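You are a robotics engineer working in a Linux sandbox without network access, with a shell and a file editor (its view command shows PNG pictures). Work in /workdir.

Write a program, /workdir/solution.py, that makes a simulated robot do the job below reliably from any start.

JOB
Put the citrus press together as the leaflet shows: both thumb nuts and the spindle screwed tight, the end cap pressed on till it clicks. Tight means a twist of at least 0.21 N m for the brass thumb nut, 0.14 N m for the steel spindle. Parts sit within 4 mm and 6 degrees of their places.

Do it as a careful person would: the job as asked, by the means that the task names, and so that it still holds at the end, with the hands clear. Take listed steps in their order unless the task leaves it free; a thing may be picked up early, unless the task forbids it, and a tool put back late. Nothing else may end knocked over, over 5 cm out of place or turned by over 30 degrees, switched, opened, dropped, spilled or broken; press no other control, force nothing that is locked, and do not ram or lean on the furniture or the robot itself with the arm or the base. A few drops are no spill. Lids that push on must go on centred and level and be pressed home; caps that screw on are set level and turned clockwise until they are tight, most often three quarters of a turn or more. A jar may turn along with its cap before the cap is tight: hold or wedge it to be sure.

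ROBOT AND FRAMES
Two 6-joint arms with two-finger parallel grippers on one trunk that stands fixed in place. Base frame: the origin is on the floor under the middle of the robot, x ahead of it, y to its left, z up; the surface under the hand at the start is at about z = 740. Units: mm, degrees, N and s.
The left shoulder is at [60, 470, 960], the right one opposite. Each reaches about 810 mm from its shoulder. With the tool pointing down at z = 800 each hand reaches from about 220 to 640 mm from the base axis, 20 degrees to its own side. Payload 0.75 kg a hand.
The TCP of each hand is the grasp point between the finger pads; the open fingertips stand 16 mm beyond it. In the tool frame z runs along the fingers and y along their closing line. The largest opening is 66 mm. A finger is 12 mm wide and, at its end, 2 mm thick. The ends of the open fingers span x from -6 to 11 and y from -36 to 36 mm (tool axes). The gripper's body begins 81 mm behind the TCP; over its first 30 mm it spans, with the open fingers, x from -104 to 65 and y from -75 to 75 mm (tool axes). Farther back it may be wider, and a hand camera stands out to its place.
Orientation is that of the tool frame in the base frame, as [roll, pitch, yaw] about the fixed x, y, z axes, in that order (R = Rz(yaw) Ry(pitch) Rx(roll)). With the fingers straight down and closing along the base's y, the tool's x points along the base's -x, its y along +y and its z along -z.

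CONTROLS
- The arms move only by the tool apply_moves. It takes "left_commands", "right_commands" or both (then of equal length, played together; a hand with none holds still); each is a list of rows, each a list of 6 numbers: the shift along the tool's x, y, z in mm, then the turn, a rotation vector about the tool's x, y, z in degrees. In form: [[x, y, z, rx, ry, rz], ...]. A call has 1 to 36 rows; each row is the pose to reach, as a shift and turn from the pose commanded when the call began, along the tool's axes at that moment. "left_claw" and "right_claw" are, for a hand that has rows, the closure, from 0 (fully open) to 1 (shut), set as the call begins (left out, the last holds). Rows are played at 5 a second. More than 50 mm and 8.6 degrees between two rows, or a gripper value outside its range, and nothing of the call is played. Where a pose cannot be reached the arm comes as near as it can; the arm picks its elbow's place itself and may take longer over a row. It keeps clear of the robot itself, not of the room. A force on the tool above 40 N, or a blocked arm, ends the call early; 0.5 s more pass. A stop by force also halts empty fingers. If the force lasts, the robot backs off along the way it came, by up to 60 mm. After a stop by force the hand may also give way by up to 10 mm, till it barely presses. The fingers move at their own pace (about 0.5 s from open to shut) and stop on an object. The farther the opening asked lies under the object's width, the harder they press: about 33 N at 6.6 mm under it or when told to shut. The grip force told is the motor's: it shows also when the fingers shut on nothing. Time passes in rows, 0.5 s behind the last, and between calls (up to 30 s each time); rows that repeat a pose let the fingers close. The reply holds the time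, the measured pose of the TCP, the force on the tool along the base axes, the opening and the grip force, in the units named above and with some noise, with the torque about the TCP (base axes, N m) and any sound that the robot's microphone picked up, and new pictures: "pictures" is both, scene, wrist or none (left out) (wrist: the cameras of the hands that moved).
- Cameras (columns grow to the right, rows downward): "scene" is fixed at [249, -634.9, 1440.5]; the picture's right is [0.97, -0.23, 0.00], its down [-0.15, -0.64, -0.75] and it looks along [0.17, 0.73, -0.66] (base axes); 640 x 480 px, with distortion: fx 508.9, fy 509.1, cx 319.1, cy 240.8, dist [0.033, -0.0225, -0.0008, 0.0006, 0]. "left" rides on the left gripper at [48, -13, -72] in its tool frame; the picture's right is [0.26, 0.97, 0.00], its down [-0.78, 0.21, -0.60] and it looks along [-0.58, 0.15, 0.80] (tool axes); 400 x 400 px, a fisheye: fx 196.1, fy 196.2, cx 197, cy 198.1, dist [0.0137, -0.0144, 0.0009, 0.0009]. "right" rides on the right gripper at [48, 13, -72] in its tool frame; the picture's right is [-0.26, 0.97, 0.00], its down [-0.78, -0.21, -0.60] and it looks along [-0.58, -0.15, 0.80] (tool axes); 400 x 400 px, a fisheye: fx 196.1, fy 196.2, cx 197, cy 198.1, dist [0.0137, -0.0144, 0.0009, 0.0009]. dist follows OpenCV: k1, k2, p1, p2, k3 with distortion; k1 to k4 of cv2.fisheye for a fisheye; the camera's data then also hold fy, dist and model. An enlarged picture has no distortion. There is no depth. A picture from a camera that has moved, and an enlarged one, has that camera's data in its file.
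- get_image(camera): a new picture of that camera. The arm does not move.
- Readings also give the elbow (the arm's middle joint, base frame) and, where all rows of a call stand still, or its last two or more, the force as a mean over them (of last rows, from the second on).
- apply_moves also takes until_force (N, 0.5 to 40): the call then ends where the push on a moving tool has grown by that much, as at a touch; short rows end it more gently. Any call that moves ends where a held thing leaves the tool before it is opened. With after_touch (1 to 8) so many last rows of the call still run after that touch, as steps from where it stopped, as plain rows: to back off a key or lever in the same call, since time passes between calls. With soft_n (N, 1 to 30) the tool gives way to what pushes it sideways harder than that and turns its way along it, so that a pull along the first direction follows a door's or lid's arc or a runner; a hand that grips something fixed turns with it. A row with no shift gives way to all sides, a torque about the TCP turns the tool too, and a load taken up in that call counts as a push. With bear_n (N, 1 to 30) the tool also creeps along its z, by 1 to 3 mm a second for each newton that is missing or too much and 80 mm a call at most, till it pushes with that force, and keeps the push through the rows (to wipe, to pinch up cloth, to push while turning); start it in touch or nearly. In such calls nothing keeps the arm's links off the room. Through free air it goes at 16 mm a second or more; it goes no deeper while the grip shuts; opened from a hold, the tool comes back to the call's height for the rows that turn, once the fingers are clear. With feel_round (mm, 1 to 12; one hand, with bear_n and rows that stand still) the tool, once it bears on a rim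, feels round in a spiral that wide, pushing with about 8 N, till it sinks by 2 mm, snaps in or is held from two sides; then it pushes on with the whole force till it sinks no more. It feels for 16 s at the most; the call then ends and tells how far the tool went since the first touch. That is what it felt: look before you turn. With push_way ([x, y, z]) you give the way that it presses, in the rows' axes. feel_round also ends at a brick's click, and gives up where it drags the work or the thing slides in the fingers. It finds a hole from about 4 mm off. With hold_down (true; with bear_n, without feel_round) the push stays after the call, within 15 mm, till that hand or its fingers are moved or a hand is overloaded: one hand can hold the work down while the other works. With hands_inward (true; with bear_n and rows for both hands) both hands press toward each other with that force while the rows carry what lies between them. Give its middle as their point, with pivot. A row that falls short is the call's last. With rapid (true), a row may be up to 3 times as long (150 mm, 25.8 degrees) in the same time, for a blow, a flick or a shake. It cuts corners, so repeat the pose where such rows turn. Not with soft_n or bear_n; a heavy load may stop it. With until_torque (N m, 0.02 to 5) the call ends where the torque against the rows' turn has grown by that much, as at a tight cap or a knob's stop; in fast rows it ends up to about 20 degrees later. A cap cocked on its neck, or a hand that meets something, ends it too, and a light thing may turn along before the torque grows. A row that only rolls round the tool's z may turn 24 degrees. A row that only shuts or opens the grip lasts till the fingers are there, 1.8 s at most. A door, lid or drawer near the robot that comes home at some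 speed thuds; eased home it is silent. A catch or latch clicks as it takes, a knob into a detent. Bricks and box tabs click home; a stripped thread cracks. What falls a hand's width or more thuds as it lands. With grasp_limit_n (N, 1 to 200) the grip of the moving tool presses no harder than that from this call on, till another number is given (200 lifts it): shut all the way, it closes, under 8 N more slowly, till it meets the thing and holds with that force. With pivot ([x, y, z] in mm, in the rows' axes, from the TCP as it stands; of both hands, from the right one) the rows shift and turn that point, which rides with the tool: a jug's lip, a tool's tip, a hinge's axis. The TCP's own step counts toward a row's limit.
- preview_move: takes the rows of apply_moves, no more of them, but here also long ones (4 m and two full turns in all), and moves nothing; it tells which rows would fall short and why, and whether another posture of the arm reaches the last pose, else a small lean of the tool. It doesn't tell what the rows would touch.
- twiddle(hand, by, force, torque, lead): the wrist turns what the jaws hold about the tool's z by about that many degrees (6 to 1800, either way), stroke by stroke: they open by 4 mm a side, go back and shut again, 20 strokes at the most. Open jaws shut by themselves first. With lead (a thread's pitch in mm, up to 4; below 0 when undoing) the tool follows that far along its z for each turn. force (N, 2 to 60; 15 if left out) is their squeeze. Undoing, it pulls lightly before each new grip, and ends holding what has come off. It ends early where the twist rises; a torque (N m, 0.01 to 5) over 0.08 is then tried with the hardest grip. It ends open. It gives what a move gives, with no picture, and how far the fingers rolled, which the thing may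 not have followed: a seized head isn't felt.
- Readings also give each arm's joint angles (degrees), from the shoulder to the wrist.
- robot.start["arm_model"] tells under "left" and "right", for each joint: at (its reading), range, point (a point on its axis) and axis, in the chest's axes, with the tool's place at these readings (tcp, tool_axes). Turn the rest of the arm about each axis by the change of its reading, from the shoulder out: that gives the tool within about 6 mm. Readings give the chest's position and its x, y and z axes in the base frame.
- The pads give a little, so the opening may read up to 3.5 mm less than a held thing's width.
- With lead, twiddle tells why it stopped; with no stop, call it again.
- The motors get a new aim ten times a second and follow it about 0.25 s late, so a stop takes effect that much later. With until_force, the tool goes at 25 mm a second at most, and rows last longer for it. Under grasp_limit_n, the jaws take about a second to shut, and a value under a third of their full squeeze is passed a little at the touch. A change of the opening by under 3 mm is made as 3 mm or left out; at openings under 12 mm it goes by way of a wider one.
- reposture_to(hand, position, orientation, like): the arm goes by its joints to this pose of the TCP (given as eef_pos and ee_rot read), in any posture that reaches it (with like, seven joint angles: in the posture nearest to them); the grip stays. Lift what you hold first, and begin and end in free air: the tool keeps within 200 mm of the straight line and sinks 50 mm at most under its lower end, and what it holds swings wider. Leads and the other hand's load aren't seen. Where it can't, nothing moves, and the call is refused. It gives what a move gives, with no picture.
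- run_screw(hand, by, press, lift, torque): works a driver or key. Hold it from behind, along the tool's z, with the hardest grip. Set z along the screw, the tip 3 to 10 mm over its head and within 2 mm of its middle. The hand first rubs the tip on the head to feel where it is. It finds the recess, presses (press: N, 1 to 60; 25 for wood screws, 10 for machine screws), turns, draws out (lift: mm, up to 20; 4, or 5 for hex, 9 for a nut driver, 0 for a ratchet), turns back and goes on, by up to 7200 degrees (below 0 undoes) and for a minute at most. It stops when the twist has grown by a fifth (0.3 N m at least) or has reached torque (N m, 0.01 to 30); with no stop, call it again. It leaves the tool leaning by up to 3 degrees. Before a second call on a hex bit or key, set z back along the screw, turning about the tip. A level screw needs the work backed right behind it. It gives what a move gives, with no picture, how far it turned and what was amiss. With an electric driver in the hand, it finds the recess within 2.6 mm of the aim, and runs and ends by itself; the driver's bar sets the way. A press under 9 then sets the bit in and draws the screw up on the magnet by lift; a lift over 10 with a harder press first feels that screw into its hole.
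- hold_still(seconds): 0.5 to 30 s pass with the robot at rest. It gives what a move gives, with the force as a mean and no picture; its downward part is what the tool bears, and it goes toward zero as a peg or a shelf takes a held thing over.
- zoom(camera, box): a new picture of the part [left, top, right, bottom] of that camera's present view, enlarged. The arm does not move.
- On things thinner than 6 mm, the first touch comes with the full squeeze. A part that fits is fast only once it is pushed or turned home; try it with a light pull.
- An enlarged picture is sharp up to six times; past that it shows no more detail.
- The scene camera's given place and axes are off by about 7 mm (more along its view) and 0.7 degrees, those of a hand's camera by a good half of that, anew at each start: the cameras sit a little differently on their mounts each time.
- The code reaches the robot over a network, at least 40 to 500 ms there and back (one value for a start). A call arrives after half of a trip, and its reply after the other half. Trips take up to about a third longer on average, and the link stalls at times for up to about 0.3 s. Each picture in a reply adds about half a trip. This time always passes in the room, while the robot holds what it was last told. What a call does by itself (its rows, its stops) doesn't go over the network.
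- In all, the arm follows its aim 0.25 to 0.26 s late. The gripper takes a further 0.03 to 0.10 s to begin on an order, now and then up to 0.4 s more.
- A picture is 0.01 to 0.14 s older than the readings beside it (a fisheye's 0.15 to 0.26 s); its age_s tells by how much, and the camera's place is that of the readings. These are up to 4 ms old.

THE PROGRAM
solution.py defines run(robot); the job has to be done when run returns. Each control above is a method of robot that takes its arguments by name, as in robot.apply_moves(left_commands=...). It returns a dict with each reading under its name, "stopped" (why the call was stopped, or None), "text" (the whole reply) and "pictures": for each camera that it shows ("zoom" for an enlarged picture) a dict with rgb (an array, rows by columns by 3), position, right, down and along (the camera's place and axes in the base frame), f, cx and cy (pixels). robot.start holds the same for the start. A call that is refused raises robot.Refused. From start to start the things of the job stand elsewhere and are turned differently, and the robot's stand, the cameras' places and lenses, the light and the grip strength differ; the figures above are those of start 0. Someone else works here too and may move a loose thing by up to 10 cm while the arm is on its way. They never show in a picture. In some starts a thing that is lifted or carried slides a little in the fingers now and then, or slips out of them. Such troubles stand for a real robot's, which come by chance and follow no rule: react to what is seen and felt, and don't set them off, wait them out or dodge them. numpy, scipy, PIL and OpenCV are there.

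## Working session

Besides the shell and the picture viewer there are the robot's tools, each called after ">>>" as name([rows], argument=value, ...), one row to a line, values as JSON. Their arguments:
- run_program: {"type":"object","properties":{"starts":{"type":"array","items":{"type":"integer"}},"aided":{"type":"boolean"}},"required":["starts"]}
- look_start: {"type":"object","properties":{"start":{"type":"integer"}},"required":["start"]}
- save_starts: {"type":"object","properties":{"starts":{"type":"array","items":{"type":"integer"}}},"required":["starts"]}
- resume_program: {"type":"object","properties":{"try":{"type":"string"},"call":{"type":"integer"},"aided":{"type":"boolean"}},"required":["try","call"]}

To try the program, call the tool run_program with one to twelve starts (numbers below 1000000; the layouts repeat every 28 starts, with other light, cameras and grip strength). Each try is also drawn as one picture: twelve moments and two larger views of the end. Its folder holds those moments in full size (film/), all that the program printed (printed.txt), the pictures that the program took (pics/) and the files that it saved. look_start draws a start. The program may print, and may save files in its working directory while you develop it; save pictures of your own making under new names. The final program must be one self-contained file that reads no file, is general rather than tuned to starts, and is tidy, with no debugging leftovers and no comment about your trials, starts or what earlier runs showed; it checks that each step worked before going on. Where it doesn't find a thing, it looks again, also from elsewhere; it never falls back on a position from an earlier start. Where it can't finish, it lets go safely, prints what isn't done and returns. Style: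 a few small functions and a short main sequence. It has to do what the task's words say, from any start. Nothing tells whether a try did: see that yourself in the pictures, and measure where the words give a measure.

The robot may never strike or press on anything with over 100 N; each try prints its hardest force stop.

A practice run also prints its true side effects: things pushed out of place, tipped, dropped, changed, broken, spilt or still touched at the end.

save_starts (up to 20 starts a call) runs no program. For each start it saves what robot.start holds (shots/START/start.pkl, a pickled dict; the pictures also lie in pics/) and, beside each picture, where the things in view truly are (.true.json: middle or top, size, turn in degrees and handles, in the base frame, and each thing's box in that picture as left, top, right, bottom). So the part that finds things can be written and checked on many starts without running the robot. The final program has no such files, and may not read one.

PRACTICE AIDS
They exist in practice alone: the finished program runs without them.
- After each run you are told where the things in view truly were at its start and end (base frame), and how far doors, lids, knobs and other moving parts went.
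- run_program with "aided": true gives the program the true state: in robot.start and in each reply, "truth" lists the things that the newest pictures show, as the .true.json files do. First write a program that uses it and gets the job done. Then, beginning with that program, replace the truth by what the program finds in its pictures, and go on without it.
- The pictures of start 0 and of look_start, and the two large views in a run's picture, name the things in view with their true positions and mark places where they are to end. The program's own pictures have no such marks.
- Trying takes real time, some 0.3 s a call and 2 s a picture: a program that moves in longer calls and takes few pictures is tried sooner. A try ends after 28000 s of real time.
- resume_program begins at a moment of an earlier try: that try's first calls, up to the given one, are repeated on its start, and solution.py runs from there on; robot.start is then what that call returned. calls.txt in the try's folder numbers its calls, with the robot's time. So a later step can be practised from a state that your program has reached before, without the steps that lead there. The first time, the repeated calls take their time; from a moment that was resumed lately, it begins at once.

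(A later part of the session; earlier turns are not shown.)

```bash
cd /workdir; cat src/k_survey.py src/l_grasps.py src/m_skills.py
```

```text
# ---------------------------------------------------------------- getting to know the table

# Where the left hand looks from; the right hand's places are their mirror images.
OUTLOOKS = [((380, 120, 1090), -20, 5), ((540, 110, 1070), -35, 25), ((570, 330, 1090), -10, 15), ((340, 330, 1120), 0, 0)]
BASE_LOOKS = [((330, 130, 1070), 80), ((380, 260, 1050), 170), ((450, 300, 1060), -70)]
TILE = 200


def tiles(arm, area):
    """Views of those squares of the area that lie well before the arm's camera."""
    counts = np.ceil(np.ptp(area, axis=0) / TILE).astype(int)
    half, views = np.ptp(area, axis=0) / counts / 2, []
    eye, ahead = Camera(arm).pose[:3, 3], Camera(arm).pose[:3, 2] + arm.pose[:3, 2]
    for middle in grid(*[np.linspace(a + h, b - h, n) for (a, b), h, n in zip(area.T, half, counts)], [TABLE]):
        if angle(middle - eye, ahead) < 40 and norm(middle - eye) < 580:
            views.append(arm.zoom(middle + grid(*[(-h - 15, h + 15) for h in half], (0, 50))))
    return [view for view in views if view]


def red_patches(views):
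    """Rough poses for the base, or for the base turned by a quarter: those of the widest red patches."""
    red = np.uint8(colour_map({view: view.uncovered([]) for view in views}, "red", WHOLE_TABLE, 15) > 0.45)
    red = cv2.morphologyEx(cv2.morphologyEx(red, cv2.MORPH_CLOSE, np.ones((7, 7))), cv2.MORPH_OPEN, np.ones((11, 11)))
    outlines = sorted(cv2.findContours(red, cv2.RETR_EXTERNAL, cv2.CHAIN_APPROX_SIMPLE)[0], key=cv2.contourArea)
    return [shift(*np.multiply(middle[::-1], CELL) + WHOLE_TABLE[0], TABLE) @ about("z", -turn)
            for middle, _, turn in map(cv2.minAreaRect, outlines[:-3:-1])]


def sight_base(view, T, others):
    """Fits the base near T, however far off it truly is along the line of sight."""
    for far, turn in itertools.product((1, 0.88, 1.13, 0.77), (0, 90)):
        expected, doubt = inv(view.camera.pose) @ T @ about("z", turn), spread(8, (3, 3, 6))
        expected[:3, 3] *= far
        doubt[:3, :3] += np.outer(*[0.05 * inv(expected)[:3, 3]] * 2)
        seen = fit(view, BASE, expected, doubt, others, 12)
        if seen and seen.found > 0.68 and seen.count > 250:
            return seen
    return None


def lock_on(arm):
    """Finds the base with a camera whose own pose may still be off by some degrees, and ties the two together."""
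    world = arm.world
    for T in red_patches(tiles(arm, WHOLE_TABLE)):
        view = arm.zoom(carry(T, 1.15 * np.vstack(BASE.outlines)))
        if seen := view and sight_base(view, T, [thing for thing in world.things if thing.parent is world.base]):
            T = view.camera.pose @ seen.pose
            if world.base is None:
                world.base = Thing(BASE)
                world.settle(world.base, shift(*T[:2, 3], TABLE) @ about("z", heading(T[:2, 0])), 100, 20)
            half_turn = about("z", 180 * (world.base.pose[:3, 0] @ T[:3, 0] < 0))
            weight = transfer(half_turn) @ seen.weight @ transfer(half_turn)
            world.belief.measure(view.camera, world.base, seen.pose @ half_turn, weight)
            return True
    return False


def sees_base(arm, tries):
    return arm.world.refine(arm.zoom(arm.world.base.middle + 140 * BALL), arm.world.base, 0.64, tries)


def find_base(world):
    """Looks with both cameras where the base is."""
    if not any([sees_base(arm, 30) for arm in world.arms]):
        world.settle(world.base, world.base.pose, 40, 20)
        if not any([lock_on(arm) or sees_base(arm, 60) for arm in world.arms]):
            raise Trouble("the base was not found")


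def calibrate(arm):
    """Looks at the base from all round, which shows how far the arm's joints are off."""
    world, mirror, seen = arm.world, np.array([1, arm.side, 1]), int(lock_on(arm))
    for place, spin in BASE_LOOKS + [(np.add(place, (-30, -40, 20)), spin - 40) for place, spin in BASE_LOOKS]:
        travel(arm, facing(arm, place * mirror, world.base.middle if world.base else MIDDLE, [spin * arm.side]))
        seen += seen and sees_base(arm, 20) or lock_on(arm)
        if seen == 4:
            return
    if seen < 2:
        raise Trouble("the base was not found")


def overview(arm):
    """Views of the arm's side of the table from above, from somewhat other places each time."""
    world, views = arm.world, []
    aside = about("z", 137 * world.rounds)[:3, 0] * 35 * bool(world.rounds)
    for place, yaw, tilt in OUTLOOKS:
        T = leaning((place + aside) * [1, arm.side, 1], yaw * arm.side, tilt)
        with contextlib.suppress(Trouble):
            travel(arm, postures(arm.side, T)[0])
        sees_base(arm, 4)
        views += tiles(arm, WHOLE_TABLE)
    arm.wood = wood_tint([view.image for view in views])
    stand_by(arm)
    return views


def missing(world):
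    kinds = [thing.kind for thing in world.things]
    return [kind for kind in LOOSE for _ in range(kind.count - kinds.count(kind))]


def search(world, views, area):
    """Adds to the known things those missing ones that the views show in the area."""
    for odd, enough in ((False, 1.28), (True, 1.1), (True, 0.98)):
        for merit, kind, T in candidates(dict.fromkeys(missing(world)), views, area, world.things, odd):
            if merit > enough and kind in missing(world) and not clashes(kind, T, world.things):
                thing = Thing(kind)
                world.settle(thing, T)
                for view in best_views(views, thing.middle, 3):
                    world.refine(view, thing)


def survey(world):
    for arm in world.arms:
        arm.follow(sweep(arm.side, [arm.joints, arm.joints - [0, 12, 0, 0, 0, 0]]))
    for arm in world.arms:
        stand_by(arm)
    views = []
    for arm in world.arms:
        calibrate(arm)
        views += overview(arm)
    search(world, views, WHOLE_TABLE)
    x, y, _ = np.vstack([carry(thing.pose, thing.kind.skin) for thing in world.things]).T
    world.tabletop = Hull(grid((x.min(), LEAFLET - 10), (y.min(), y.max())))


def look_round(world):
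    """Checks that the loose things still are where they were, and searches for those that are not."""
    world.rounds += 1
    views = [view for arm in world.arms for view in overview(arm)]
    for thing in world.loose():
        world.settle(thing, thing.pose, 1, 1)
        if sum(bool(world.refine(view, thing, 0.5)) for view in best_views(views, thing.middle, 5)) < 2:
            world.lose(thing)
    search(world, views, WHOLE_TABLE)


# ---------------------------------------------------------------- choosing a grasp

# A way to hold a part: its width there, how far down the fingers may reach, the tilts of the tool, how
# far from the middle, by how much more the tool tilts on its way out of the press, and the tool's spins.
Grip = namedtuple("Grip", "width low tilts off swing spins", defaults=[0, 0, (0, 180)])
GRIPS = {DISH: [Grip(58, 6.5, (0, 25, 35, 45)), Grip(58, 6.5, (45,), swing=30)],
         BEAKER: [Grip(56, 46, (0, 25, 35, 50, 60)), Grip(56, 46, (50,), swing=28)],
         SLEEVE: [Grip(22, 60, (0, 35, 55, 62))],
         BRACKET: [Grip(58, 1.5, (0, 10, 25, 35, 44))],
         CONE: [Grip(58, 21, (0, 25, 35, 45, 60))],
         SIEVE: [Grip(54, 8.5, (0, 25, 35, 45))],
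         REAMER: [Grip(36, 9, (0, 25, 35, 45))],
         SPRING: [Grip(19.6, 36, (0, 35, 55))],
         PLATE: [Grip(56, 1.5, (0, 25, 35, 44))],
         BRIDGE: [Grip(30, 2.5, (0, 25, 35, 44))],
         NUT: [Grip(29.4, 6, (0, 25, 38, 48))],
         SPINDLE: [Grip(26, 29, (0, 25, 40, 55, 70, 90, 125, 140)), Grip(15.5, 25.5, (90,), 12, spins=(90, -90))],
         WHEEL: [Grip(54.8, 2, (0, 25, 35, 45))],
         CAP: [Grip(20, 2.5, (0, 25, 35, 48)), Grip(20, 6, (37,))],
         BASE: [Grip(9, 46, (66, 72), -22), Grip(9, 60, (66,), -22)]}
HOVER = 90

Visit = namedtuple("Visit", "cost frame above")
Move = namedtuple("Move", "cost thing arm hold pick place")


class Hold:
    """The tool's pose on a part."""

    def __init__(self, grip, tilt, spin):
        T = leaning((-grip.off, 0, 0), 0, tilt, spin) @ inv(PAD if tilt else shift(z=PAD[2, 3]))
        tips = np.vstack([finger(sign, grip.width).corners[:4] for sign in (1, -1)])
        self.pose = shift(z=grip.low - carry(T, tips)[:, 2].min()) @ T
        self.width, self.opening, self.tilt = grip.width, np.clip(grip.width + 16, 36, OPEN), tilt
        self.swing, self.cost = grip.swing, min(tilt, 60) / 30 + grip.off / 50 + grip.swing / 60


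HOLDS = {kind: [Hold(grip, tilt, spin) for grip in grips for tilt in grip.tilts for spin in grip.spins if tilt or not spin]
         for kind, grips in GRIPS.items()}


def turns_of(kind, T):
    """The frames that leave a part at T as it is."""
    start = 0 if kind.symmetry or abs(T[2, 2]) > 0.998 else heading(T[2])
    return [T @ about("z", start + turn) for turn in range(0, 360, kind.symmetry or 15)]


def best_visit(room, frames, hold, rise):
    """Of the part's frames, the one on which the hand can best come straight down by rise."""
    side, error, options, best = room.arm.side, room.arm.joints - room.arm.command, [], None
    for frame in frames:
        T = frame @ hold.pose
        for q in postures(side, T) if T[2, 2] < -0.3 else ():
            top = shift(z=rise) @ T @ about("y", hold.swing * np.sign(T[2, 0]) * (rise > HOVER))
            path = ease(q - error) > 0 and straight(side, q, top, 25)
            worst = min(map(ease, np.array([q] + path) - error)) if path else 0
            if worst > 0.3:
                options.append((2 * ramp(worst, 30, 0) ** 2 + norm(q[3:]) / 300 + 3 * abs(T[2, 1]), frame, [q] + path))
    for cost, frame, path in sorted(options, key=first):
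        if best and cost > best.cost:
            break
        crowding = 0
        for q in path:
            gaps = room.gaps(q, hold.opening)
            crowding = max(crowding, (ramp(gaps, 14, 0) ** 2).sum() + 100 * (gaps.min() < 0))
            if crowding > 100:
                break
        if crowding < 100 and (best is None or cost + crowding / 2 < best.cost):
            best = Visit(cost + crowding / 2, frame, path[-1])
    return best


def visits(world, thing, T, supposed=()):
    """For a thing supposed at T: a function that gives an arm's best visit with a hold, or None."""
    room, frames = functools.cache(lambda arm: Room(arm, {**dict(supposed), thing: T})), turns_of(thing.kind, T)
    in_press = clearance(T[:2, 3], BASE, world.base.pose) < 0
    rise = max(TABLE + TIP + 25 - T[2, 3], 35) if in_press else HOVER
    return functools.cache(lambda arm, hold: best_visit(room(arm), frames, hold, rise))


def best_move(world, thing, picks, places):
    moves = [Move(hold.cost + pick.cost + place.cost + 0.7 * world.failed.count((arm, hold)), thing, arm, hold, pick, place)
             for arm in world.arms for hold in HOLDS[thing.kind]
             if (place := places(arm, hold)) and (pick := picks(arm, hold))]
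    return min(moves, key=lambda move: move.cost, default=None)


def spots(world, thing, kept_free=(), lean=0):
    """Free poses for a thing on the table, outside the outlines to be kept free; the handiest first.
    With a lean it only touches the table, and tips over by itself when it is let go."""
    kind, axes = thing.kind, [np.arange(a, b, CELL) for a, b in WHOLE_TABLE.T]
    cells, places = grid(*axes), grid(np.arange(240, 690, 15.0), np.arange(-450, 460, 15.0))
    room = np.min([clearance(cells, other.kind, other.pose) - 15 * (other.kind is BASE)
                   for other in world.things if other is not thing] + [hull.beyond(cells) for hull in kept_free], 0)
    room = np.where(world.tabletop.beyond(cells) < 0, room, 0).reshape(len(axes[0]), -1)
    reaches = [norm(places - shoulder(side)[:2], axis=1) for side in (1, np.sign(thing.middle[1] + 1e-6))]
    awkward, options = sum(ramp(far, 480, 780) ** 2 + ramp(far, 330, 200) for far in reaches), []
    rest = about("y", lean) @ kind.rests[kind is SPINDLE]
    rest = shift(z=-carry(rest, kind.skin)[:, 2].min()) @ rest
    for yaw in np.arange(0, kind.symmetry or 1, 15) if rest[2, 2] > 0.99 else np.arange(0, 360, 45):
        under = (places[:, None] + carry(about("z", yaw) @ rest, kind.skin[::5])[:, :2] - WHOLE_TABLE[0]) / CELL
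        free = room[tuple(np.clip(under.round().astype(int), 0, np.subtract(room.shape, 1)).T)].min(0)
        merit = np.where(free > 12, ramp(free, 0, 60) - awkward, -np.inf)
        while np.isfinite(merit.max()):
            options.append((merit.max(), shift(*places[merit.argmax()], TABLE) @ about("z", yaw) @ rest))
            merit[norm(places - places[merit.argmax()], axis=1) < 40] = -np.inf
    return [T for _, T in sorted(options, key=first, reverse=True)]


def move_aside(world, thing, free):
    """A move that takes a thing to one of the first of these spots, if there is one."""
    here = visits(world, thing, thing.pose)
    moves = (best_move(world, thing, here, visits(world, thing, spot)) for spot in itertools.islice(free, 40))
    return next(filter(None, moves), None) if best_move(world, thing, here, here) else None


def next_move(world, things, goal):
    """The move that takes one of the things to goal; else one to a spot from where it can get there;
    else one that makes room. Tells whether it is the first of these."""
    ends = [(thing, visits(world, thing, thing.pose), visits(world, thing, goal)) for thing in things]
    if direct := [move for end in ends if (move := best_move(world, *end))]:
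        return min(direct, key=first), True
    relays = []
    for thing, here, there in ends:
        for spot in spots(world, thing)[:40] if best_move(world, thing, here, here) else ():
            between = visits(world, thing, spot)
            second = len(relays) < 3 and best_move(world, thing, between, there)
            if move := second and best_move(world, thing, here, between):
                relays.append((move.cost + second.cost, move))
    if relays:
        return min(relays, key=first)[1], False
    thing, here, _ = ends[0]
    crowded = goal if best_move(world, thing, here, here) else thing.pose
    near = sorted(set(world.loose()) - {thing}, key=lambda other: norm(other.middle - crowded[:3, 3]))
    for k, other in enumerate(near[:5], 1):
        freed = visits(world, thing, crowded, dict.fromkeys(near[:k]))
        free = (T for T in spots(world, other) if norm((T - crowded)[:2, 3]) > 60 + norm(other.middle - crowded[:3, 3]))
        if move := best_move(world, thing, freed, freed) and move_aside(world, other, free):
            return move, False
    raise Trouble(f"the {thing.kind.name} cannot be got to its place")


# ---------------------------------------------------------------- taking and putting down

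def raised(T, by):
    return shift(z=by) @ T


def steer(arm, T, within=1.0, step=20):
    """Brings the tool to T, with a few corrections if need be."""
    for _ in range(5):
        miss = twist(arm.pose, T)
        if norm(miss[:3]) < within and norm(miss[3:]) < within:
            return
        arm.go(T, step=step)


def sees(arm, thing):
    """Looks for a thing, and if need be again, allowing for it having moved a little."""
    for tries in (2, 16):
        if arm.world.examine(arm, thing.middle, thing.kind.bounds.radius + 8 + tries, tries).get(thing):
            return True
        arm.world.mistrust(thing)
    return False


def confirm(arm, thing):
    if not sees(arm, thing):
        raise Trouble(f"the {thing.kind.name} is not where it was")


def shut(arm, thing, hold):
    arm.hold = hold
    arm.play([arm.command] * 4, grasp_limit_n=200, **{arm.name + "_claw": 1})
    if not -5 < arm.gap - hold.width < 2:
        raise Trouble(f"the fingers shut to {arm.gap} mm on the {thing.kind.name}")


def grasp(arm, thing, hold, aim):
    """Shuts the fingers on a thing, which centres it between them. Aim is the tool's intended pose on it."""
    off = twist(thing.pose @ aim, arm.pose) * [1, 0, 1, 0, 1, 0]
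    shut(arm, thing, hold)
    arm.held, thing.parent, thing.local = thing, arm, inv(moved(aim, off))
    arm.world.belief.define(thing, about_point(spread((1, 0.3, 1), (1, 4, 1)), aim @ PAD))


def approach(arm, thing, hold, visit):
    """Brings the open fingers down round a thing. Gives the tool's intended pose on it."""
    aim = inv(thing.pose) @ visit.frame @ hold.pose
    travel(arm, visit.above)
    arm.open(hold.opening)
    confirm(arm, thing)
    clear = carry(thing.pose, thing.kind.skin)[:, 2].max() + 26 - (thing.pose @ aim)[2, 3]
    clear = min(clear, arm.pose[2, 3] - (thing.pose @ aim)[2, 3])
    arm.way_out = raised(thing.pose @ aim, arm.pose[2, 3] - (thing.pose @ aim)[2, 3])
    arm.go(raised(thing.pose @ aim, clear))
    confirm(arm, thing)
    steer(arm, raised(thing.pose @ aim, clear), 2)
    steer(arm, thing.pose @ aim, 1.2, step=8)
    return aim


def lift_out(arm, first_rise=15):
    """Takes the hand straight up a little, then back the way that it came down."""
    arm.go(raised(arm.pose, first_rise), step=6)
    if arm.way_out is not None and arm.way_out[2, 3] > arm.pose[2, 3] + 5:
        arm.go(arm.way_out)


def pick(move):
    arm, thing = move.arm, move.thing
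    arm.world.heard, arm.world.trying = "", (arm, move.hold)
    grasp(arm, thing, move.hold, approach(arm, thing, move.hold, move.pick))
    lift_out(arm)
    confirm(arm, thing)


def tool_for(arm, goal):
    """The tool pose that puts the held thing at goal, turned about its axis as it is now."""
    turn, symmetry = heading((inv(goal) @ arm.held.pose)[:2, 0]), arm.held.kind.symmetry
    return goal @ about("z", round(turn / symmetry) * symmetry if symmetry else turn) @ inv(arm.held.local)


def offset(thing, goal):
    """How far the thing's underside is from goal: sideways at the worst end, in height, and its tilt."""
    T, reach = inv(goal) @ thing.pose, COLUMN * bool(thing.kind.symmetry)
    ends = carry(T, [(x * np.sign(T[0, 0]), 0, 0) for x in (-reach, reach)]) - [(-reach, 0, 0), (reach, 0, 0)]
    return norm(ends[:, :2], axis=1).max(), ends[:, 2].max(), angle(T[:3, 2], UP)


def watch(arm):
    """Looks with both cameras at the underside of the held thing, and at what lies round it."""
    world, thing = arm.world, arm.held
    ends, radius = ((-COLUMN, COLUMN), 32) if thing.kind.symmetry else ((0,), max(thing.kind.radius + 10, 30))
    for each in (arm.other, arm):
        found = [world.examine(each, carry(thing.pose, (x, 0, 5)), radius).get(thing) for x in ends]
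        if False in found and True not in found and not sees(each, thing) and each is arm:
            raise Trouble(f"the {thing.kind.name} is not in the fingers as it was")


def align(arm, goal, within):
    for _ in range(4):
        sideways, height, tilt = offset(arm.held, goal)
        if sideways < within and abs(height) < 2.5 and tilt < 1.5:
            return
        arm.go(tool_for(arm, goal), step=12)


def let_go(arm):
    """Opens the fingers and takes them out."""
    arm.held = None
    arm.open(arm.hold.opening)
    lift_out(arm, 25)


def put_down(arm, visit):
    """Carries the held thing to a spot on the table."""
    thing, spot = arm.held, visit.frame
    travel(arm, visit.above)
    sees(arm, thing)
    arm.go(tool_for(arm, raised(spot, 12)))
    sees(arm, thing)
    steer(arm, tool_for(arm, raised(spot, 6)), 2, step=8)
    arm.go(tool_for(arm, raised(spot, -3)), step=3, touching=True)
    arm.world.settle(thing, spot, 3, 3)
    let_go(arm)
    confirm(arm, thing)
    stand_by(arm)


def set_down(move):
    pick(move)
    put_down(move.arm, move.place)
```

```bash
cd /workdir; cat src/n_tow.py src/o_fitting.py src/p_screwing.py src/q_main.py
```

```text
# ---------------------------------------------------------------- bringing the base within reach
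# The nuts and the spindle are turned with the left hand upright over them. Where the base stands
# too far off for that, the hand pulls it nearer by one column, and it trails behind.

STATION = np.array([380.0, 90.0])
STRIDE, FARTHEST = 10, 45  # in mm, and in strides
STRIDES = 10  # in one pull; in longer ones the column creeps out of the fingers


def within_reach(T, spare=0):
    far = norm(carry(T, grid((-COLUMN, 0, COLUMN), [0], [0]))[:, :2] - shoulder(1)[:2], axis=1)
    return (far + spare < [535, 510, 535]).all()


def trailed(T, x, way):
    """The base's pose after a short pull on the column at x."""
    turn = np.degrees(x * way @ T[:3, 1] / (COLUMN ** 2 + 76 ** 2))
    return shift(*way) @ T @ shift(x) @ about("z", turn) @ shift(-x)


class Pull:
    """A straight pull on one column that brings the base within reach."""

    def __init__(self, world, x, way):
        self.world, self.x, self.way, self.trail = world, x, way, [world.base.pose]
        while not within_reach(self.trail[-1], 12) and len(self.trail) < FARTHEST:
            self.trail.append(trailed(self.trail[-1], x, STRIDE * way))
        self.outlines = [Hull(carry(T, BASE.outlines[0])[:, :2]) for T in self.trail]
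        self.arm, self.hand, self.hold, self.visit = None, [], None, None

    def nearest(self, thing, T, strides=FARTHEST):
        """How near the base comes to a thing at T, less what is allowed for its straying."""
        points = carry(T, thing.kind.skin[::3])[:, :2]
        gaps = [outline.beyond(points).min() for outline in self.outlines[:strides + 2]]
        return min(gap - min(10 + k, 22, gaps[0] - 3 + k / 2) for k, gap in enumerate(gaps))

    def cost(self):
        hit = [thing.kind for thing in self.world.things if thing.kind is not BASE and self.nearest(thing, thing.pose) < 0]
        overhang = self.world.tabletop.beyond(self.outlines[-1].corners).max()
        if RACK in hit or overhang > 25 or not within_reach(self.trail[-1]):
            return np.inf
        return sum(3 if kind.symmetry else 1 for kind in hit) + len(self.trail) / 20 + norm(self.trail[-1][:2, 3] - STATION) / 120

    def find_grasp(self, arm):
        """Chooses how this hand takes the column, were the loose things out of the way."""
        base, gone, self.arm = self.world.base, dict.fromkeys(self.world.loose()), arm
        frames = [base.pose @ shift(self.x) @ about("z", turn) for turn in range(0, 360, 15)]
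        frames = [frame for frame in frames if angle(frame[:3, 0], -self.way) < (50 if arm.side > 0 else 120)]
        options = [(visit.cost + hold.cost, hold, visit) for hold in HOLDS[BASE]
                   if (visit := best_visit(Room(arm, gone), frames, hold, TIP - 15))]
        for strides, (_, self.hold, self.visit) in itertools.product((FARTHEST, STRIDES), sorted(options, key=first)):
            T, trail = self.visit.frame @ self.hold.pose, self.trail[1:strides + 1]
            down = straight(arm.side, self.visit.above, T)
            along = down and straight(arm.side, down[-1], shift(*self.way * STRIDE * (len(trail) - 0.1)) @ T, STRIDE)
            if along and all(Room(arm, {**gone, base: T}).gaps(q, self.hold.opening).min() > 0 for q, T in zip(along, trail)):
                self.hand = down[-6:] + along
                return True
        return False

    def blocked_by(self, thing, T, strides=FARTHEST):
        room = Room(self.arm, {**dict.fromkeys(self.world.things), thing: T})
        return self.nearest(thing, T, strides) < 0 or any(
            room.gaps(q, self.hold.opening).min() < 3 for q in self.hand[:strides + 7])

    def cuts_off(self, thing, T):
        """Whether the base, at the end of its way, keeps both hands from a thing at T."""
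        world = self.world
        there = visits(world, thing, T, {**dict.fromkeys(world.loose()), world.base: self.trail[-1]})
        return not any(there(arm, hold) for arm in world.arms for hold in HOLDS[thing.kind])

    def set_aside(self, thing, strides=FARTHEST):
        """A move that takes a thing out of the way of so many strides, if there is one."""
        free = (T for T in spots(self.world, thing, self.outlines[:strides + 2:3])
                if not self.blocked_by(thing, T, strides) and not self.cuts_off(thing, T))
        return move_aside(self.world, thing, free)

    def clearing(self):
        """The move that has to come before the pull, if any; and whether things are left that block
        its first strides, or that it cuts off."""
        things = sorted(self.world.loose(), key=lambda thing: (not thing.kind.symmetry, -thing.middle[2]))
        blockers = [thing for thing in things if self.blocked_by(thing, thing.pose)]
        urgent = [thing for thing in blockers if self.blocked_by(thing, thing.pose, STRIDES)]
        rescues = [self.set_aside(thing) for thing in things if thing not in blockers and self.cuts_off(thing, thing.pose)]
        moves = itertools.chain(map(self.set_aside, blockers), (self.set_aside(thing, STRIDES) for thing in urgent), rescues)
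        move = next(filter(None, moves), None)
        return move, urgent and not move, not all(rescues)


def choose_pull(world):
    """The best pull, and the move that has to come before it, if any."""
    home = heading(shoulder(1) - world.base.middle)
    pulls = [Pull(world, x, about("z", home + turn)[:3, 0]) for x in (-COLUMN, COLUMN) for turn in range(-40, 66, 7)]
    pulls, makeshift = sorted(((pull.cost(), pull) for pull in pulls), key=first), None
    for arm, (cost, pull) in itertools.product(world.arms, pulls):
        if cost < np.inf and pull.find_grasp(arm):
            move, blocked, cuts_off = pull.clearing()
            if not blocked and not cuts_off:
                return pull, move
            makeshift = makeshift or not blocked and (copy.copy(pull), move)
    if not makeshift:
        raise Trouble("the base cannot be pulled within reach")
    return makeshift


def strain(arm, T):
    """Commands the tool to T from the command that stands, whatever holds it back."""
    goal = arm.commands_for(min(postures(arm.side, T), key=lambda q: norm(q - arm.joints))).mean(0)
    arm.play(sweep(arm.side, [arm.command, (arm.command + goal) / 2, goal]))


def tow(pull):
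    """Pulls the base some way, and looks where it has got to."""
    world, arm = pull.world, pull.arm
    base, T, strides = world.base, world.base.pose, min(len(pull.trail) - 1, STRIDES)
    approach(arm, base, pull.hold, pull.visit)
    shut(arm, base, pull.hold)
    start, lead, out = arm.pose, 5 * pull.way, arm.way_out
    try:
        for far in STRIDE * np.minimum(np.arange(1.5, strides + 4, 1.5), strides + 0.5):
            before, aim = arm.pose, shift(*pull.way * far) @ start
            strain(arm, shift(*lead) @ aim)
            lead = np.clip(lead + (aim - arm.pose)[:3, 3] * [0.7, 0.7, 0], -70, 70)
            T = trailed(T, pull.x, (arm.pose - before)[:3, 3] * [0.88, 0.88, 0])
            arm.way_out = shift(*(arm.pose - start)[:2, 3]) @ out
        strain(arm, arm.pose)
    finally:
        world.settle(base, T, 6, 8)
    let_go(arm)
    stand_by(arm)
    find_base(world)


def bring_base_near(world):
    for _ in range(24):
        if within_reach(world.base.pose):
            return
        pull, move = choose_pull(world)
        if move:
            set_down(move)
        else:
            tow(pull)
    raise Trouble("the base did not come within reach")


# ---------------------------------------------------------------- fitting the parts

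# A part's place in the press: how far toward a column, the height of its underside, the heights at
# which it may catch on its way down, and how far it slides by itself where the hand cannot follow.
Place = namedtuple("Place", "kind x seat gates slide", defaults=[0])
DOWN_A_COLUMN = (TIP, 206.5)


def frame_at(world, place, height):
    return world.base.pose @ shift(place.x, 0, height)


def fetch(world, place, height):
    """Gets the part into a hand, above its place. Gives that arm."""
    for _ in range(6):
        things = [thing for thing in world.loose() if thing.kind is place.kind]
        if not things:
            raise Trouble(f"the {place.kind.name} was not found")
        move, final = next_move(world, things, frame_at(world, place, height))
        if final:
            pick(move)
            travel(move.arm, move.place.above)
            watch(move.arm)
            if abs(angle(move.thing.local[:3, 2], -UP) - move.hold.tilt) > 14:
                raise Trouble(f"the {place.kind.name} has turned in the fingers")
            return move.arm
        set_down(move)
    raise Trouble(f"the {place.kind.name} did not get to its place")


def wiggle(arm, goal, radius):
    """Rubs the held thing round in a spiral, out and in again."""
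    turns = np.arange(1, 25)
    radii = radius * np.minimum(np.minimum(turns / 12, 1), (24 - turns) / 3)
    arm.go(*[tool_for(arm, goal @ shift(r * np.cos(a), r * np.sin(a)) @ about("z", r * np.sin(0.37 * a)))
             for r, a in zip(radii, turns * np.pi / 4)], step=8, touching=True)


def pass_gate(arm, place, gate):
    """Lowers the held thing past a height where it may catch."""
    thing, at = arm.held, functools.partial(frame_at, arm.world, place)
    threaded, deep = gate != place.gates[0], max(gate - 7, place.seat - 2)
    arm.go(tool_for(arm, at(gate + 7)), step=12, touching=threaded)
    for attempt in range(4):
        watch(arm)
        align(arm, at(gate + 4), 1)
        arm.go(tool_for(arm, at(deep)), step=3, touching=True)
        if offset(thing, at(gate))[1] > -2.5:
            wiggle(arm, at(deep), 2 + attempt / 2)
        watch(arm)
        sideways, height, _ = offset(thing, at(gate))
        if sideways < 4 and height < -2.5:
            return
        arm.go(tool_for(arm, at(gate + 7)), step=3, touching=True)
    raise Trouble(f"the {thing.kind.name} does not go in")


def seated(world, thing, place):
    sideways, height, tilt = offset(thing, frame_at(world, place, place.seat))
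    return thing.kind is place.kind and sideways < 3.5 and -12 < height < 3 and tilt < 5


def inspect(world, thing, place):
    """Checks with both cameras that a part sits in its place; if not, it counts as loose again."""
    world.belief.attach(thing, world.base, spread(1, 1))
    for tries in (2, 16):
        world.mistrust(thing)
        found = [world.examine(arm, thing.middle, thing.kind.bounds.radius + 12, tries).get(thing) for arm in world.arms]
        if any(found) and seated(world, thing, place):
            return thing
    world.belief.attach(thing, world.table, spread(1, 1))
    raise Trouble(f"the {thing.kind.name} does not sit in its place")


def release(arm, place):
    """Leaves the held part in the press, and checks how it sits."""
    world, thing = arm.world, arm.held
    world.belief.attach(thing, world.base, spread(1, 1.5))
    thing.local = raised(thing.local, -place.slide)
    let_go(arm)
    stand_by(arm)
    return inspect(world, thing, place)


def search_press(world, place):
    """Looks whether a missing part has fallen into its place, or has caught on the way there."""
    thing, heights = Thing(place.kind), np.arange(place.seat - 2, place.gates[0] + 12, 16)
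    poses = [frame_at(world, place, height) for height in heights]
    views = [view for arm in world.arms for T in poses[::3]
             if (view := arm.zoom(carry(T, place.kind.bounds.middle + 16 * UP + (place.kind.bounds.radius + 35) * BALL)))]
    _, T = max((edge_vote(place.kind, T, views, world.things, np.arange(-8, 9, 2)) for T in poses), key=first)
    world.settle(thing, T)
    if len({view.camera.arm for view in views if world.refine(view, thing, 0.6, 8)}) < 2:
        world.lose(thing)


def put_in(world, place):
    """Fetches a part and lowers it into its place, unless it is there."""
    if place.kind in missing(world):
        search_press(world, place)
    for thing in world.things:
        if seated(world, thing, place):
            return inspect(world, thing, place)
    lowest = place.seat + place.slide
    arm = fetch(world, place, lowest)
    for gate in place.gates:
        pass_gate(arm, place, gate)
    if offset(arm.held, frame_at(world, place, lowest))[1] > 12:
        arm.go(tool_for(arm, frame_at(world, place, lowest + 6)), step=12, touching=True, until_force=20)
    arm.go(tool_for(arm, frame_at(world, place, lowest - 3 * (not place.slide))), step=3, touching=True)
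    watch(arm)
    return release(arm, place)


# ---------------------------------------------------------------- screwing and pressing

Thread = namedtuple("Thread", "pitch end torque")  # end is the height at which the part is screwed home
ROLL = 155  # how far the hand rolls to either side in a stroke
FREE_TWIST = 0.04  # what the wrist's own friction adds to the twist that is read
SNUG = 0.08  # the twist at which a light grip has done its part
UPRIGHT = {NUT: Hold(Grip(29.4, 6.5, ()), 0, 0), SPINDLE: Hold(Grip(26, 33, ()), 0, 0), CAP: Hold(Grip(0, 17, ()), 0, 0)}


def height_of(world, thing):
    """Looks how high a part stands in the press now, and whether the press has crept."""
    world.belief.loosen(world.base, spread((0.7, 0.7, 0), (0, 0, 0.4)))
    world.belief.loosen(thing, spread((0.2, 0.2, 1), 0.7))
    found = [world.examine(arm, thing.middle, thing.kind.bounds.radius + 15, 4).get(thing) for arm in world.arms]
    if not any(found):
        confirm(world.arms[1], thing)
    return thing.local[2, 3]


def upright_over(arm, place, height):
    """The tool's pose on a part that stands straight at that height, rolled as the tool is now."""
    T = frame_at(arm.world, place, height) @ arm.hold.pose
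    return T @ about("z", twist(T, arm.pose)[5])


def come_over(world, thing, place):
    """Brings the left hand, upright and open, just above a part in the press."""
    arm, hold = world.arms[0], UPRIGHT[place.kind]
    visit = visits(world, thing, frame_at(world, place, thing.local[2, 3] + 5))(arm, hold)
    if visit is None:
        raise Trouble(f"the hand cannot get over the {thing.kind.name}")
    travel(arm, visit.above)
    arm.hold = hold
    arm.open(hold.opening)
    steer(arm, upright_over(arm, place, height_of(world, thing) + 14), 1.5)
    return arm


def roll(arm, by, gap, wait=4, **options):
    """Sets the fingers, waits so many rows, and rolls the hand. Gives the twist that is left on it."""
    turns = np.r_[np.zeros(wait), np.linspace(0, by, int(abs(by) / 22) + 2)[1:], by, by]
    rows = {arm.name + "_commands": [[0, 0, 0, 0, 0, float(turn)] for turn in turns], arm.name + "_claw": 1 - gap / OPEN}
    reply = arm.act("apply_moves", arm.command + [0, 0, 0, 0, 0, by], **rows, **options)
    if reply["stopped"]:
        raise Trouble(reply["stopped"])
    return reply[arm.name + "_ft_torque"][2] - FREE_TWIST


def run_down(arm, free):
    """One stroke with a light grip: fast for so many free degrees, then in steps. Tells whether the part got snug."""
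    twist_left = roll(arm, np.clip(free, 2, ROLL - arm.command[5]), 0, grasp_limit_n=15)
    while arm.command[5] < ROLL - 10 and twist_left < SNUG:
        twist_left = roll(arm, 20, 0, 0)
    return twist_left >= SNUG


def nip_up(arm, torque):
    """Turns on in small steps with the whole grip. Tells whether the twist got well over that torque."""
    twists = [roll(arm, 2, 0, 6, grasp_limit_n=200)]
    while len(twists) < 25 and max(twists) < torque + 0.11:
        twists.append(roll(arm, 2 if twists[-1] > 0.5 * torque else 4, 0, 0))
    return max(twists) > torque + 0.03


def screw_on(world, place, thread):
    """Puts a part on its thread, screws it down stroke by stroke, then tight."""
    thing = put_in(world, place)
    arm, snug = come_over(world, thing, place), False
    for _ in range(20):
        roll(arm, -ROLL - arm.command[5], arm.hold.opening)
        left = height_of(world, thing) - thread.end
        steer(arm, upright_over(arm, place, thread.end + left), 1.2, step=8)
        if snug and left < 1.5 and nip_up(arm, thread.torque):
            let_go(arm)
            stand_by(arm)
            return inspect(world, thing, place._replace(seat=thread.end))
        snug = run_down(arm, 360 * (left - 0.5) / thread.pitch) or left < 0.3
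        thing.local = raised(thing.local, -np.clip(left, 0, thread.pitch * ROLL / 180))
    raise Trouble(f"the {thing.kind.name} does not get tight")


def press_on(world, place):
    """Puts a part in its place and pushes on it with the shut fingertips, ever harder, till it clicks."""
    thing = put_in(world, place)
    arm = come_over(world, thing, place)
    arm.open(0)
    steer(arm, upright_over(arm, place, height_of(world, thing) + 3), 1, 6)
    for push in (12, 18, 24, 30):
        arm.act("apply_moves", left_commands=[[0] * 6] * 12, bear_n=push)
        if clicked := "snap" in world.heard or "click" in world.heard:
            break
    arm.act("apply_moves", left_commands=[[0, 0, -back, 0, 0, 0] for back in range(6, 40 + push, 6)])
    arm.open(OPEN)
    stand_by(arm)
    inspect(world, thing, place)
    if not clicked:
        raise Trouble(f"the {thing.kind.name} did not click")


# ---------------------------------------------------------------- the job

STEPS = [(put_in, Place(DISH, 0, 15, (20,))),
         (put_in, Place(BEAKER, 0, 18, (29,))),
         (put_in, Place(SLEEVE, -COLUMN, 20, DOWN_A_COLUMN)),
         (put_in, Place(SLEEVE, COLUMN, 20, DOWN_A_COLUMN)),
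         (put_in, Place(BRACKET, 0, 105, DOWN_A_COLUMN, 50)),
         (put_in, Place(CONE, 0, 93.5, (108,))),
         (put_in, Place(SIEVE, 0, 115.5, (122.5,))),
         (put_in, Place(REAMER, 0, 124.7, (131.5,))),
         (put_in, Place(SPRING, -COLUMN, 113, DOWN_A_COLUMN)),
         (put_in, Place(SPRING, COLUMN, 113, DOWN_A_COLUMN)),
         (put_in, Place(PLATE, 0, 168, DOWN_A_COLUMN)),
         (put_in, Place(BRIDGE, 0, 206.8, (TIP,))),
         (screw_on, Place(NUT, -COLUMN, 229.2, (TIP + 1,)), Thread(1.25, 221.2, 0.21)),
         (screw_on, Place(NUT, COLUMN, 229.2, (TIP + 1,)), Thread(1.25, 221.2, 0.21)),
         (screw_on, Place(SPINDLE, 0, 203, (221,)), Thread(1.5, 193.8, 0.14)),
         (put_in, Place(WHEEL, 0, 237.2, (260.7,))),
         (press_on, Place(CAP, 0, 250.2, (260.7,)))]

TRIES = 7


def get_clear(arm):
    """After trouble: takes the hand out of where it is, and puts down what it still holds."""
    world, thing = arm.world, arm.held
    if thing and arm.gap < arm.hold.width / 2:
        world.lose(thing)
        thing = arm.held = None
    if not thing and arm.hold:
        arm.open(arm.hold.opening)
    if arm.way_out is None or norm(twist(arm.pose, arm.way_out)) > 10:
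        with contextlib.suppress(Trouble):
            lift_out(arm)
    if thing:
        sees(arm, thing)
        arm.hold = copy.copy(arm.hold)
        arm.hold.pose = inv(thing.local)
        options = (visits(world, thing, spot)(arm, arm.hold) for lean in (0, 20, 40) for spot in spots(world, thing, (), lean)[:40])
        if (visit := next(filter(None, options), None)) is None:
            raise Trouble(f"there is no place to put the {thing.kind.name} down")
        put_down(arm, visit)
    stand_by(arm)


def persist(world, task, *arguments):
    """Does a task; after trouble it clears the hands, looks round and tries again."""
    for attempt in range(TRIES):
        try:
            if attempt:
                for arm in world.arms:
                    get_clear(arm)
                find_base(world)
                look_round(world)
            return task(world, *arguments)
        except Trouble as trouble:
            print("Trouble:", trouble)
            world.failed.append(world.trying)
    raise Trouble("too many tries")


def run(robot):
    world, left = World(robot), list(STEPS)
    try:
        survey(world)
        persist(world, bring_base_near)
        while left:
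            persist(world, *left[0])
            del left[0]
        print("The press is put together.")
    except Trouble as trouble:
        for arm in world.arms:
            with contextlib.suppress(Trouble):
                get_clear(arm)
        print(f"Given up ({trouble}). Not done:", ", ".join(place.kind.name for _, place, *_ in left))
```

```bash
cd /workdir; cat dev/dbg.py dev/trace.py dev/show.py; cat sm.py dl.sh dev/ed.py
```

```text
import pickle,time,os,sys,base64,zlib,traceback
np.set_printoptions(precision=2,suppress=True,linewidth=200)
DBG={'t':0,'n':0,'truth':[],'log':[],'pics':True,'t0':time.time()}
def say(*a):
    with open('dbg.txt','a') as f: print('%6.1f #%d'%(DBG['t'],DBG['n']),*a,file=f)
_call=World.call
def call(self,control,**k):
    before=[(a.command.copy(),a.reading.copy()) for a in self.arms]
    r=_call(self,control,**k);DBG['n']+=1;DBG['t']=r['time_s'];DBG['r']=r
    DBG['log'].append((control,k,before,{x:y for x,y in r.items() if x not in('pictures','truth')},DBG['n']))
    if r['stopped']: say(control,'STOPPED',r['stopped'])
    if r.get('heard'): say('HEARD',r['heard'])
    return r
World.call=call
_zoom=Arm.zoom
def zoom(self,points):
    v=_zoom(self,points)
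    if v: DBG['n']+=1;v.n=DBG['n'];DBG['view']=v
    return v
Arm.zoom=zoom
_fit=fit
def fit(*a):
    s=_fit(*a);DBG['seen']=s;return s
_refine=World.refine
def refine(self,view,thing,*a,**k):
    ok=_refine(self,view,thing,*a,**k);s=DBG['seen']
    note=s and '%s%s %.2f n%d s%.1f'%('' if ok else 'X ',thing.kind.name.split()[-1],s.found,s.count,s.surprise)
    if s and 'notes' in DBG: DBG['notes'].append(note)
    elif thing.kind is BASE:
        say('  cal',view.camera.arm.name[0],view.n,note)
        if DBG['pics']: cv2.imwrite('v%04d.jpg'%view.n,label(overlay(view,[thing]),'#%d'%view.n)[...,::-1])
    return ok
World.refine=refine
_examine=World.examine
def examine(self,arm,centre,radius,tries=2):
    DBG['notes']=[];DBG['view']=None;r=_examine(self,arm,centre,radius,tries);v=DBG['view']
    say('  look',arm.name[0],'r%d'%radius,'; '.join(DBG.pop('notes')))
    if v and DBG['pics']:
        im=overlay(v,list(r),others=self.things,robot=DBG.get('robot',False));label(im,'#%d %s'%(v.n,arm.name[0]));cv2.imwrite('v%04d.jpg'%v.n,im[...,::-1],[1,92])
    return r
World.examine=examine
import types
def checkpoint(world,name,extra=None):
    m=types.ModuleType(__name__);m.__dict__.update(globals());old=sys.modules.get(__name__);sys.modules[__name__]=m
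    r=world.robot;world.robot=Kept(r.start)
    pickle.dump((world,DBG['n'],extra),open('ck_%s.pkl'%name,'wb'));world.robot=r;say('CHECKPOINT',name)
class Kept:
    def __init__(s,start): s.start=start
class Unp(pickle.Unpickler):
    def find_class(s,m,n): return globals()[n] if m in('<run_path>','__main__') else super().find_class(m,n)
class Resumed:
    def __init__(s,robot,start): s.robot=robot;s.start=start
    def __getattr__(s,k): return getattr(s.robot,k)
def restore(robot,path):
    world,n,extra=Unp(open(path,'rb')).load()
    if robot: world.robot=Resumed(robot,world.robot.start)
    DBG['n']=n;return world
Kind.__reduce__=lambda s:(kind_named,(s.name,))
def kind_named(n): return [k for k in LOOSE+[BASE] if k.name==n][0]
View.__getstate__=lambda s:{k:v for k,v in s.__dict__.items() if k not in('ridges','outlook')}
def show_things(world):
    say(' '.join('%s(%.0f,%.0f,%.0f%s)'%(t.kind.name.split()[-1][:5],*t.middle[:2],t.pose[2,3]-TABLE,',T%.0f'%angle(t.pose[:3,2],UP) if t.pose[2,2]<.999 else '') for t in world.things),'MISSING',[k.name for k in missing(world)])
def finish():
    pickle.dump(DBG['log'],open('log.pkl','wb'));import resource;say('real %.0f s cpu %.0f s %d MB'%(time.time()-DBG['t0'],time.process_time(),resource.getrusage(0).ru_maxrss>>10))
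_follow=Arm.follow
def follow(self,path,touching=False,**k):
    _follow(self,path,touching,**k)
    if len(path)>14 and DBG.get('moves',True): say('    follow',self.name[0],len(path),'to',path[-1].round(),'dq',(self.joints-path[-1]).round(1))
Arm.follow=follow
_go=Arm.go
def go(self,*poses,**k):
    A=self.pose;_go(self,*poses,**k)
    if DBG.get('moves',True):
        F=np.array(DBG['r'][self.name+'_ft_force'])
        say('    go',self.name[0],'by',(poses[-1][:3,3]-A[:3,3]).round(1),'err',(self.pose[:3,3]-poses[-1][:3,3]).round(1),'%.2f'%norm(twist(self.pose,poses[-1])[3:]),'F',F.round(),'T' if k.get('touching') else '')
Arm.go=go
def guarded(f,*a):
    try: f(*a)
    except Exception: say(traceback.format_exc()[-1500:])
    finish()
def wrap(name,before=None,after=None):
    f=globals()[name]
    def g(*a,**k):
        if before: before(*a,**k)
        r=f(*a,**k)
        if after: after(r,*a,**k)
        return r
    globals()[name]=g
def rep(thing,goal,m): say(m,thing.kind.name,'offset',np.array(offset(thing,goal)),(inv(goal)@thing.pose)[:3,3])
wrap('pick',lambda m:say('PICK',m.thing.kind.name,m.arm.name,m.thing.middle[:2].round(),'->',m.place.frame[:3,3].round(),'tilt',m.hold.tilt,'cost %.1f'%m.cost),lambda r,m:say('  held gap',m.arm.gap,'in hand',twist(inv(m.hold.pose),m.thing.local@inv(about('z',heading((m.thing.local@m.hold.pose)[:2,0]))))[:3] if 0 else twist(m.hold.pose,about('z',heading(m.hold.pose[:2,1])-heading(inv(m.thing.local)[:2,1]))@inv(m.thing.local))))
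wrap('tow',lambda p:say('TOW',p.x,round(heading(p.way)),len(p.trail),p.hold.tilt,'from',p.world.base.pose[:2,3],round(heading(p.world.base.pose[:2,0])),'expect',p.trail[min(len(p.trail)-1,10)][:2,3],round(heading(p.trail[min(len(p.trail)-1,10)][:2,0]))),lambda r,p:say('TOWED',p.world.base.pose[:2,3],round(heading(p.world.base.pose[:2,0]))))
wrap('wiggle',lambda a,g,r:rep(a.held,g,' WIGGLE'),lambda _,a,g,r:rep(a.held,g,' wiggled'))
wrap('pass_gate',None,lambda _,a,p,g:rep(a.held,frame_at(a.world,p,g),' gate %g'%g))
wrap('inspect',None,lambda _,w,t,p:rep(t,frame_at(w,p,p.seat),'DONE'))
wrap('look_round',None,lambda _,w:show_things(w))
wrap('survey',None,lambda _,w:(show_things(w),checkpoint(w,'survey')))
DBG['step']=0
def _after(r,w,task,*a):
    DBG['step']+=1;checkpoint(w,(a[0].kind.name.split()[-1]+('' if not a[0].x else '+' if a[0].x>0 else '-')) if a else 'towed')
wrap('persist',None,_after)
_print=print
def print(*a,**k):
    if 'file' in k: return _print(*a,**k)
    say('PRINT',*a,[f.name for f in traceback.extract_tb(sys.exc_info()[2])if f.name not in('g','persist')][-5:] if sys.exc_info()[0] else '')
_run=run
def guarded(f,*a):
    try: f(*a)
    except Exception: say(traceback.format_exc()[-1500:])
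    finish()
def run(robot): guarded(_run,robot)
_persist=persist
def once(world,task,*a):
    task(world,*a);_after(0,world,task,*a)
if 'roll' in globals():
    wrap('roll',None,lambda r,a,by,gap,*x,**k:gap or say('  ROLL %.0f twist %.2f lag %.1f'%(by,r,a.command[5]-a.reading[5]),a.gap,DBG['r']['left_grasp_force'],DBG['r']['left_ft_force']))
    wrap('height_of',None,lambda r,w,t:say('  AT',t.local[:3,3],'tilt %.1f'%angle(t.local[:3,2],UP),'base',w.base.pose[:2,3]))
wrap('search_press',None,lambda _,w,p:(say('SEARCHED PRESS'),show_things(w)))
wrap('sight_base',None,lambda s,*a:say('  sight',s and (round(s.found,2),s.count)))
def overlay(view,things,scale=1,robot=False,others=None,col=(0,255,0),im=None):
    if im is None: im=cv2.resize(np.uint8(np.clip(view.image,0,255)),None,fx=scale,fy=scale,interpolation=cv2.INTER_CUBIC)
    C=inv(view.camera.pose)
    for t in things:
        E=view.edges_of(t.kind,C@t.pose,[o for o in (others or things) if o is not t],3)
        for a in view.project(carry(C@t.pose,E[:,:3])): im[int((a[1]+.5)*scale),int((a[0]+.5)*scale)]=col
    if robot:
        for T,h in view.robot_pieces():
            on=abs(h.heights(h.corners).T)<.01
            for i,j in itertools.combinations(range(len(h.corners)),2):
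                if (on[i]&on[j]).sum()>=2:
                    P=carry(C@T,segment(h.corners[i],h.corners[j],1.)[:,:3]);u=view.project(P[P[:,2]>5])
                    for a in u[view.shows(u)]: im[int((a[1]+.5)*scale),int((a[0]+.5)*scale)]=(0,255,255)
    return im
def sheet(ims,cols,out,cell=None):
    if cell: ims=[cv2.resize(i,None,fx=cell/max(i.shape[:2]),fy=cell/max(i.shape[:2]),interpolation=cv2.INTER_AREA) if max(i.shape[:2])!=cell else i for i in ims]
    h=max(i.shape[0] for i in ims);w=max(i.shape[1] for i in ims);R=(len(ims)+cols-1)//cols
    S=np.zeros((h*R,w*cols,3),np.uint8)
    for k,i in enumerate(ims): S[k//cols*h:k//cols*h+i.shape[0],k%cols*w:k%cols*w+i.shape[1]]=i
    cv2.imwrite(out,S[...,::-1])
def label(im,text,y=16):
    cv2.putText(im,text,(4,y),0,.5,(0,0,0),3);cv2.putText(im,text,(4,y),0,.5,(255,255,255),1);return im
import sys,re,glob
for d in sorted(sum((glob.glob(f'/workdir/runs/{a}*') for a in sys.argv[1:]),[])):
    out=[];L=open(d+'/dbg.txt').read().split('\n')
    for l in L:
        m=re.match(r' *([\d.]+) #(\d+) +(.*)',l)
        if not m:
            if re.match(r'\w*Error|.*Trouble:',l): out.append('\n  !! '+l[:200])
            continue
        t,n,s=m.groups()
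        if s.startswith('PRINT'): out.append(f'\n  {t} #{n} '+s[6:230].replace("'",'')+'\n  ')
        elif s.startswith('PICK'): w=s.split(' [')[0].split();out.append(f"{w[-2][:5]}:{w[-1][0]}{re.search(r'tilt (\d+)',s)[1]}")
        elif s.startswith('DONE'): out.append('OK')
        elif s.startswith('TOWED'): out.append('towed'+re.sub(r'\.\d*|\s+(?=\])','',s[5:]).replace('  ',' '))
        elif s.startswith('HEARD'): out.append(f'({s[6:]}#{n})')
        elif 'STOPPED' in s: out.append(f'(STOP#{n})')
        elif s.startswith('WIGGLE'): out.append('~')
        elif 'MISSING' in s and not s.endswith('[]'): out.append('MISSING'+s.split('MISSING')[1])
        elif s.startswith('real'): out.append(f'| {t} s, '+s)
    print('==',d.split('/')[-1],' '.join(out))
#!/bin/bash
# dl.sh run from to
awk -F'#' -v a=$2 -v b=$3 '{split($2,x," "); if (x[1]>=a && x[1]<=b) print}' /workdir/runs/$1/dbg.txt | cut -c1-${4:-190}
def sub(p,a,b,n=1):
    p='/workdir/src/'+p;s=open(p).read();assert a in s,(p,a);open(p,'w').write(s.replace(a,b) if n==0 else s.replace(a,b,n))
def cut(p,a,b,new):
    p='/workdir/src/'+p;s=open(p).read();i=s.index(a);j=s.index(b,i) if b else len(s);open(p,'w').write(s[:i]+new+s[j:])
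```

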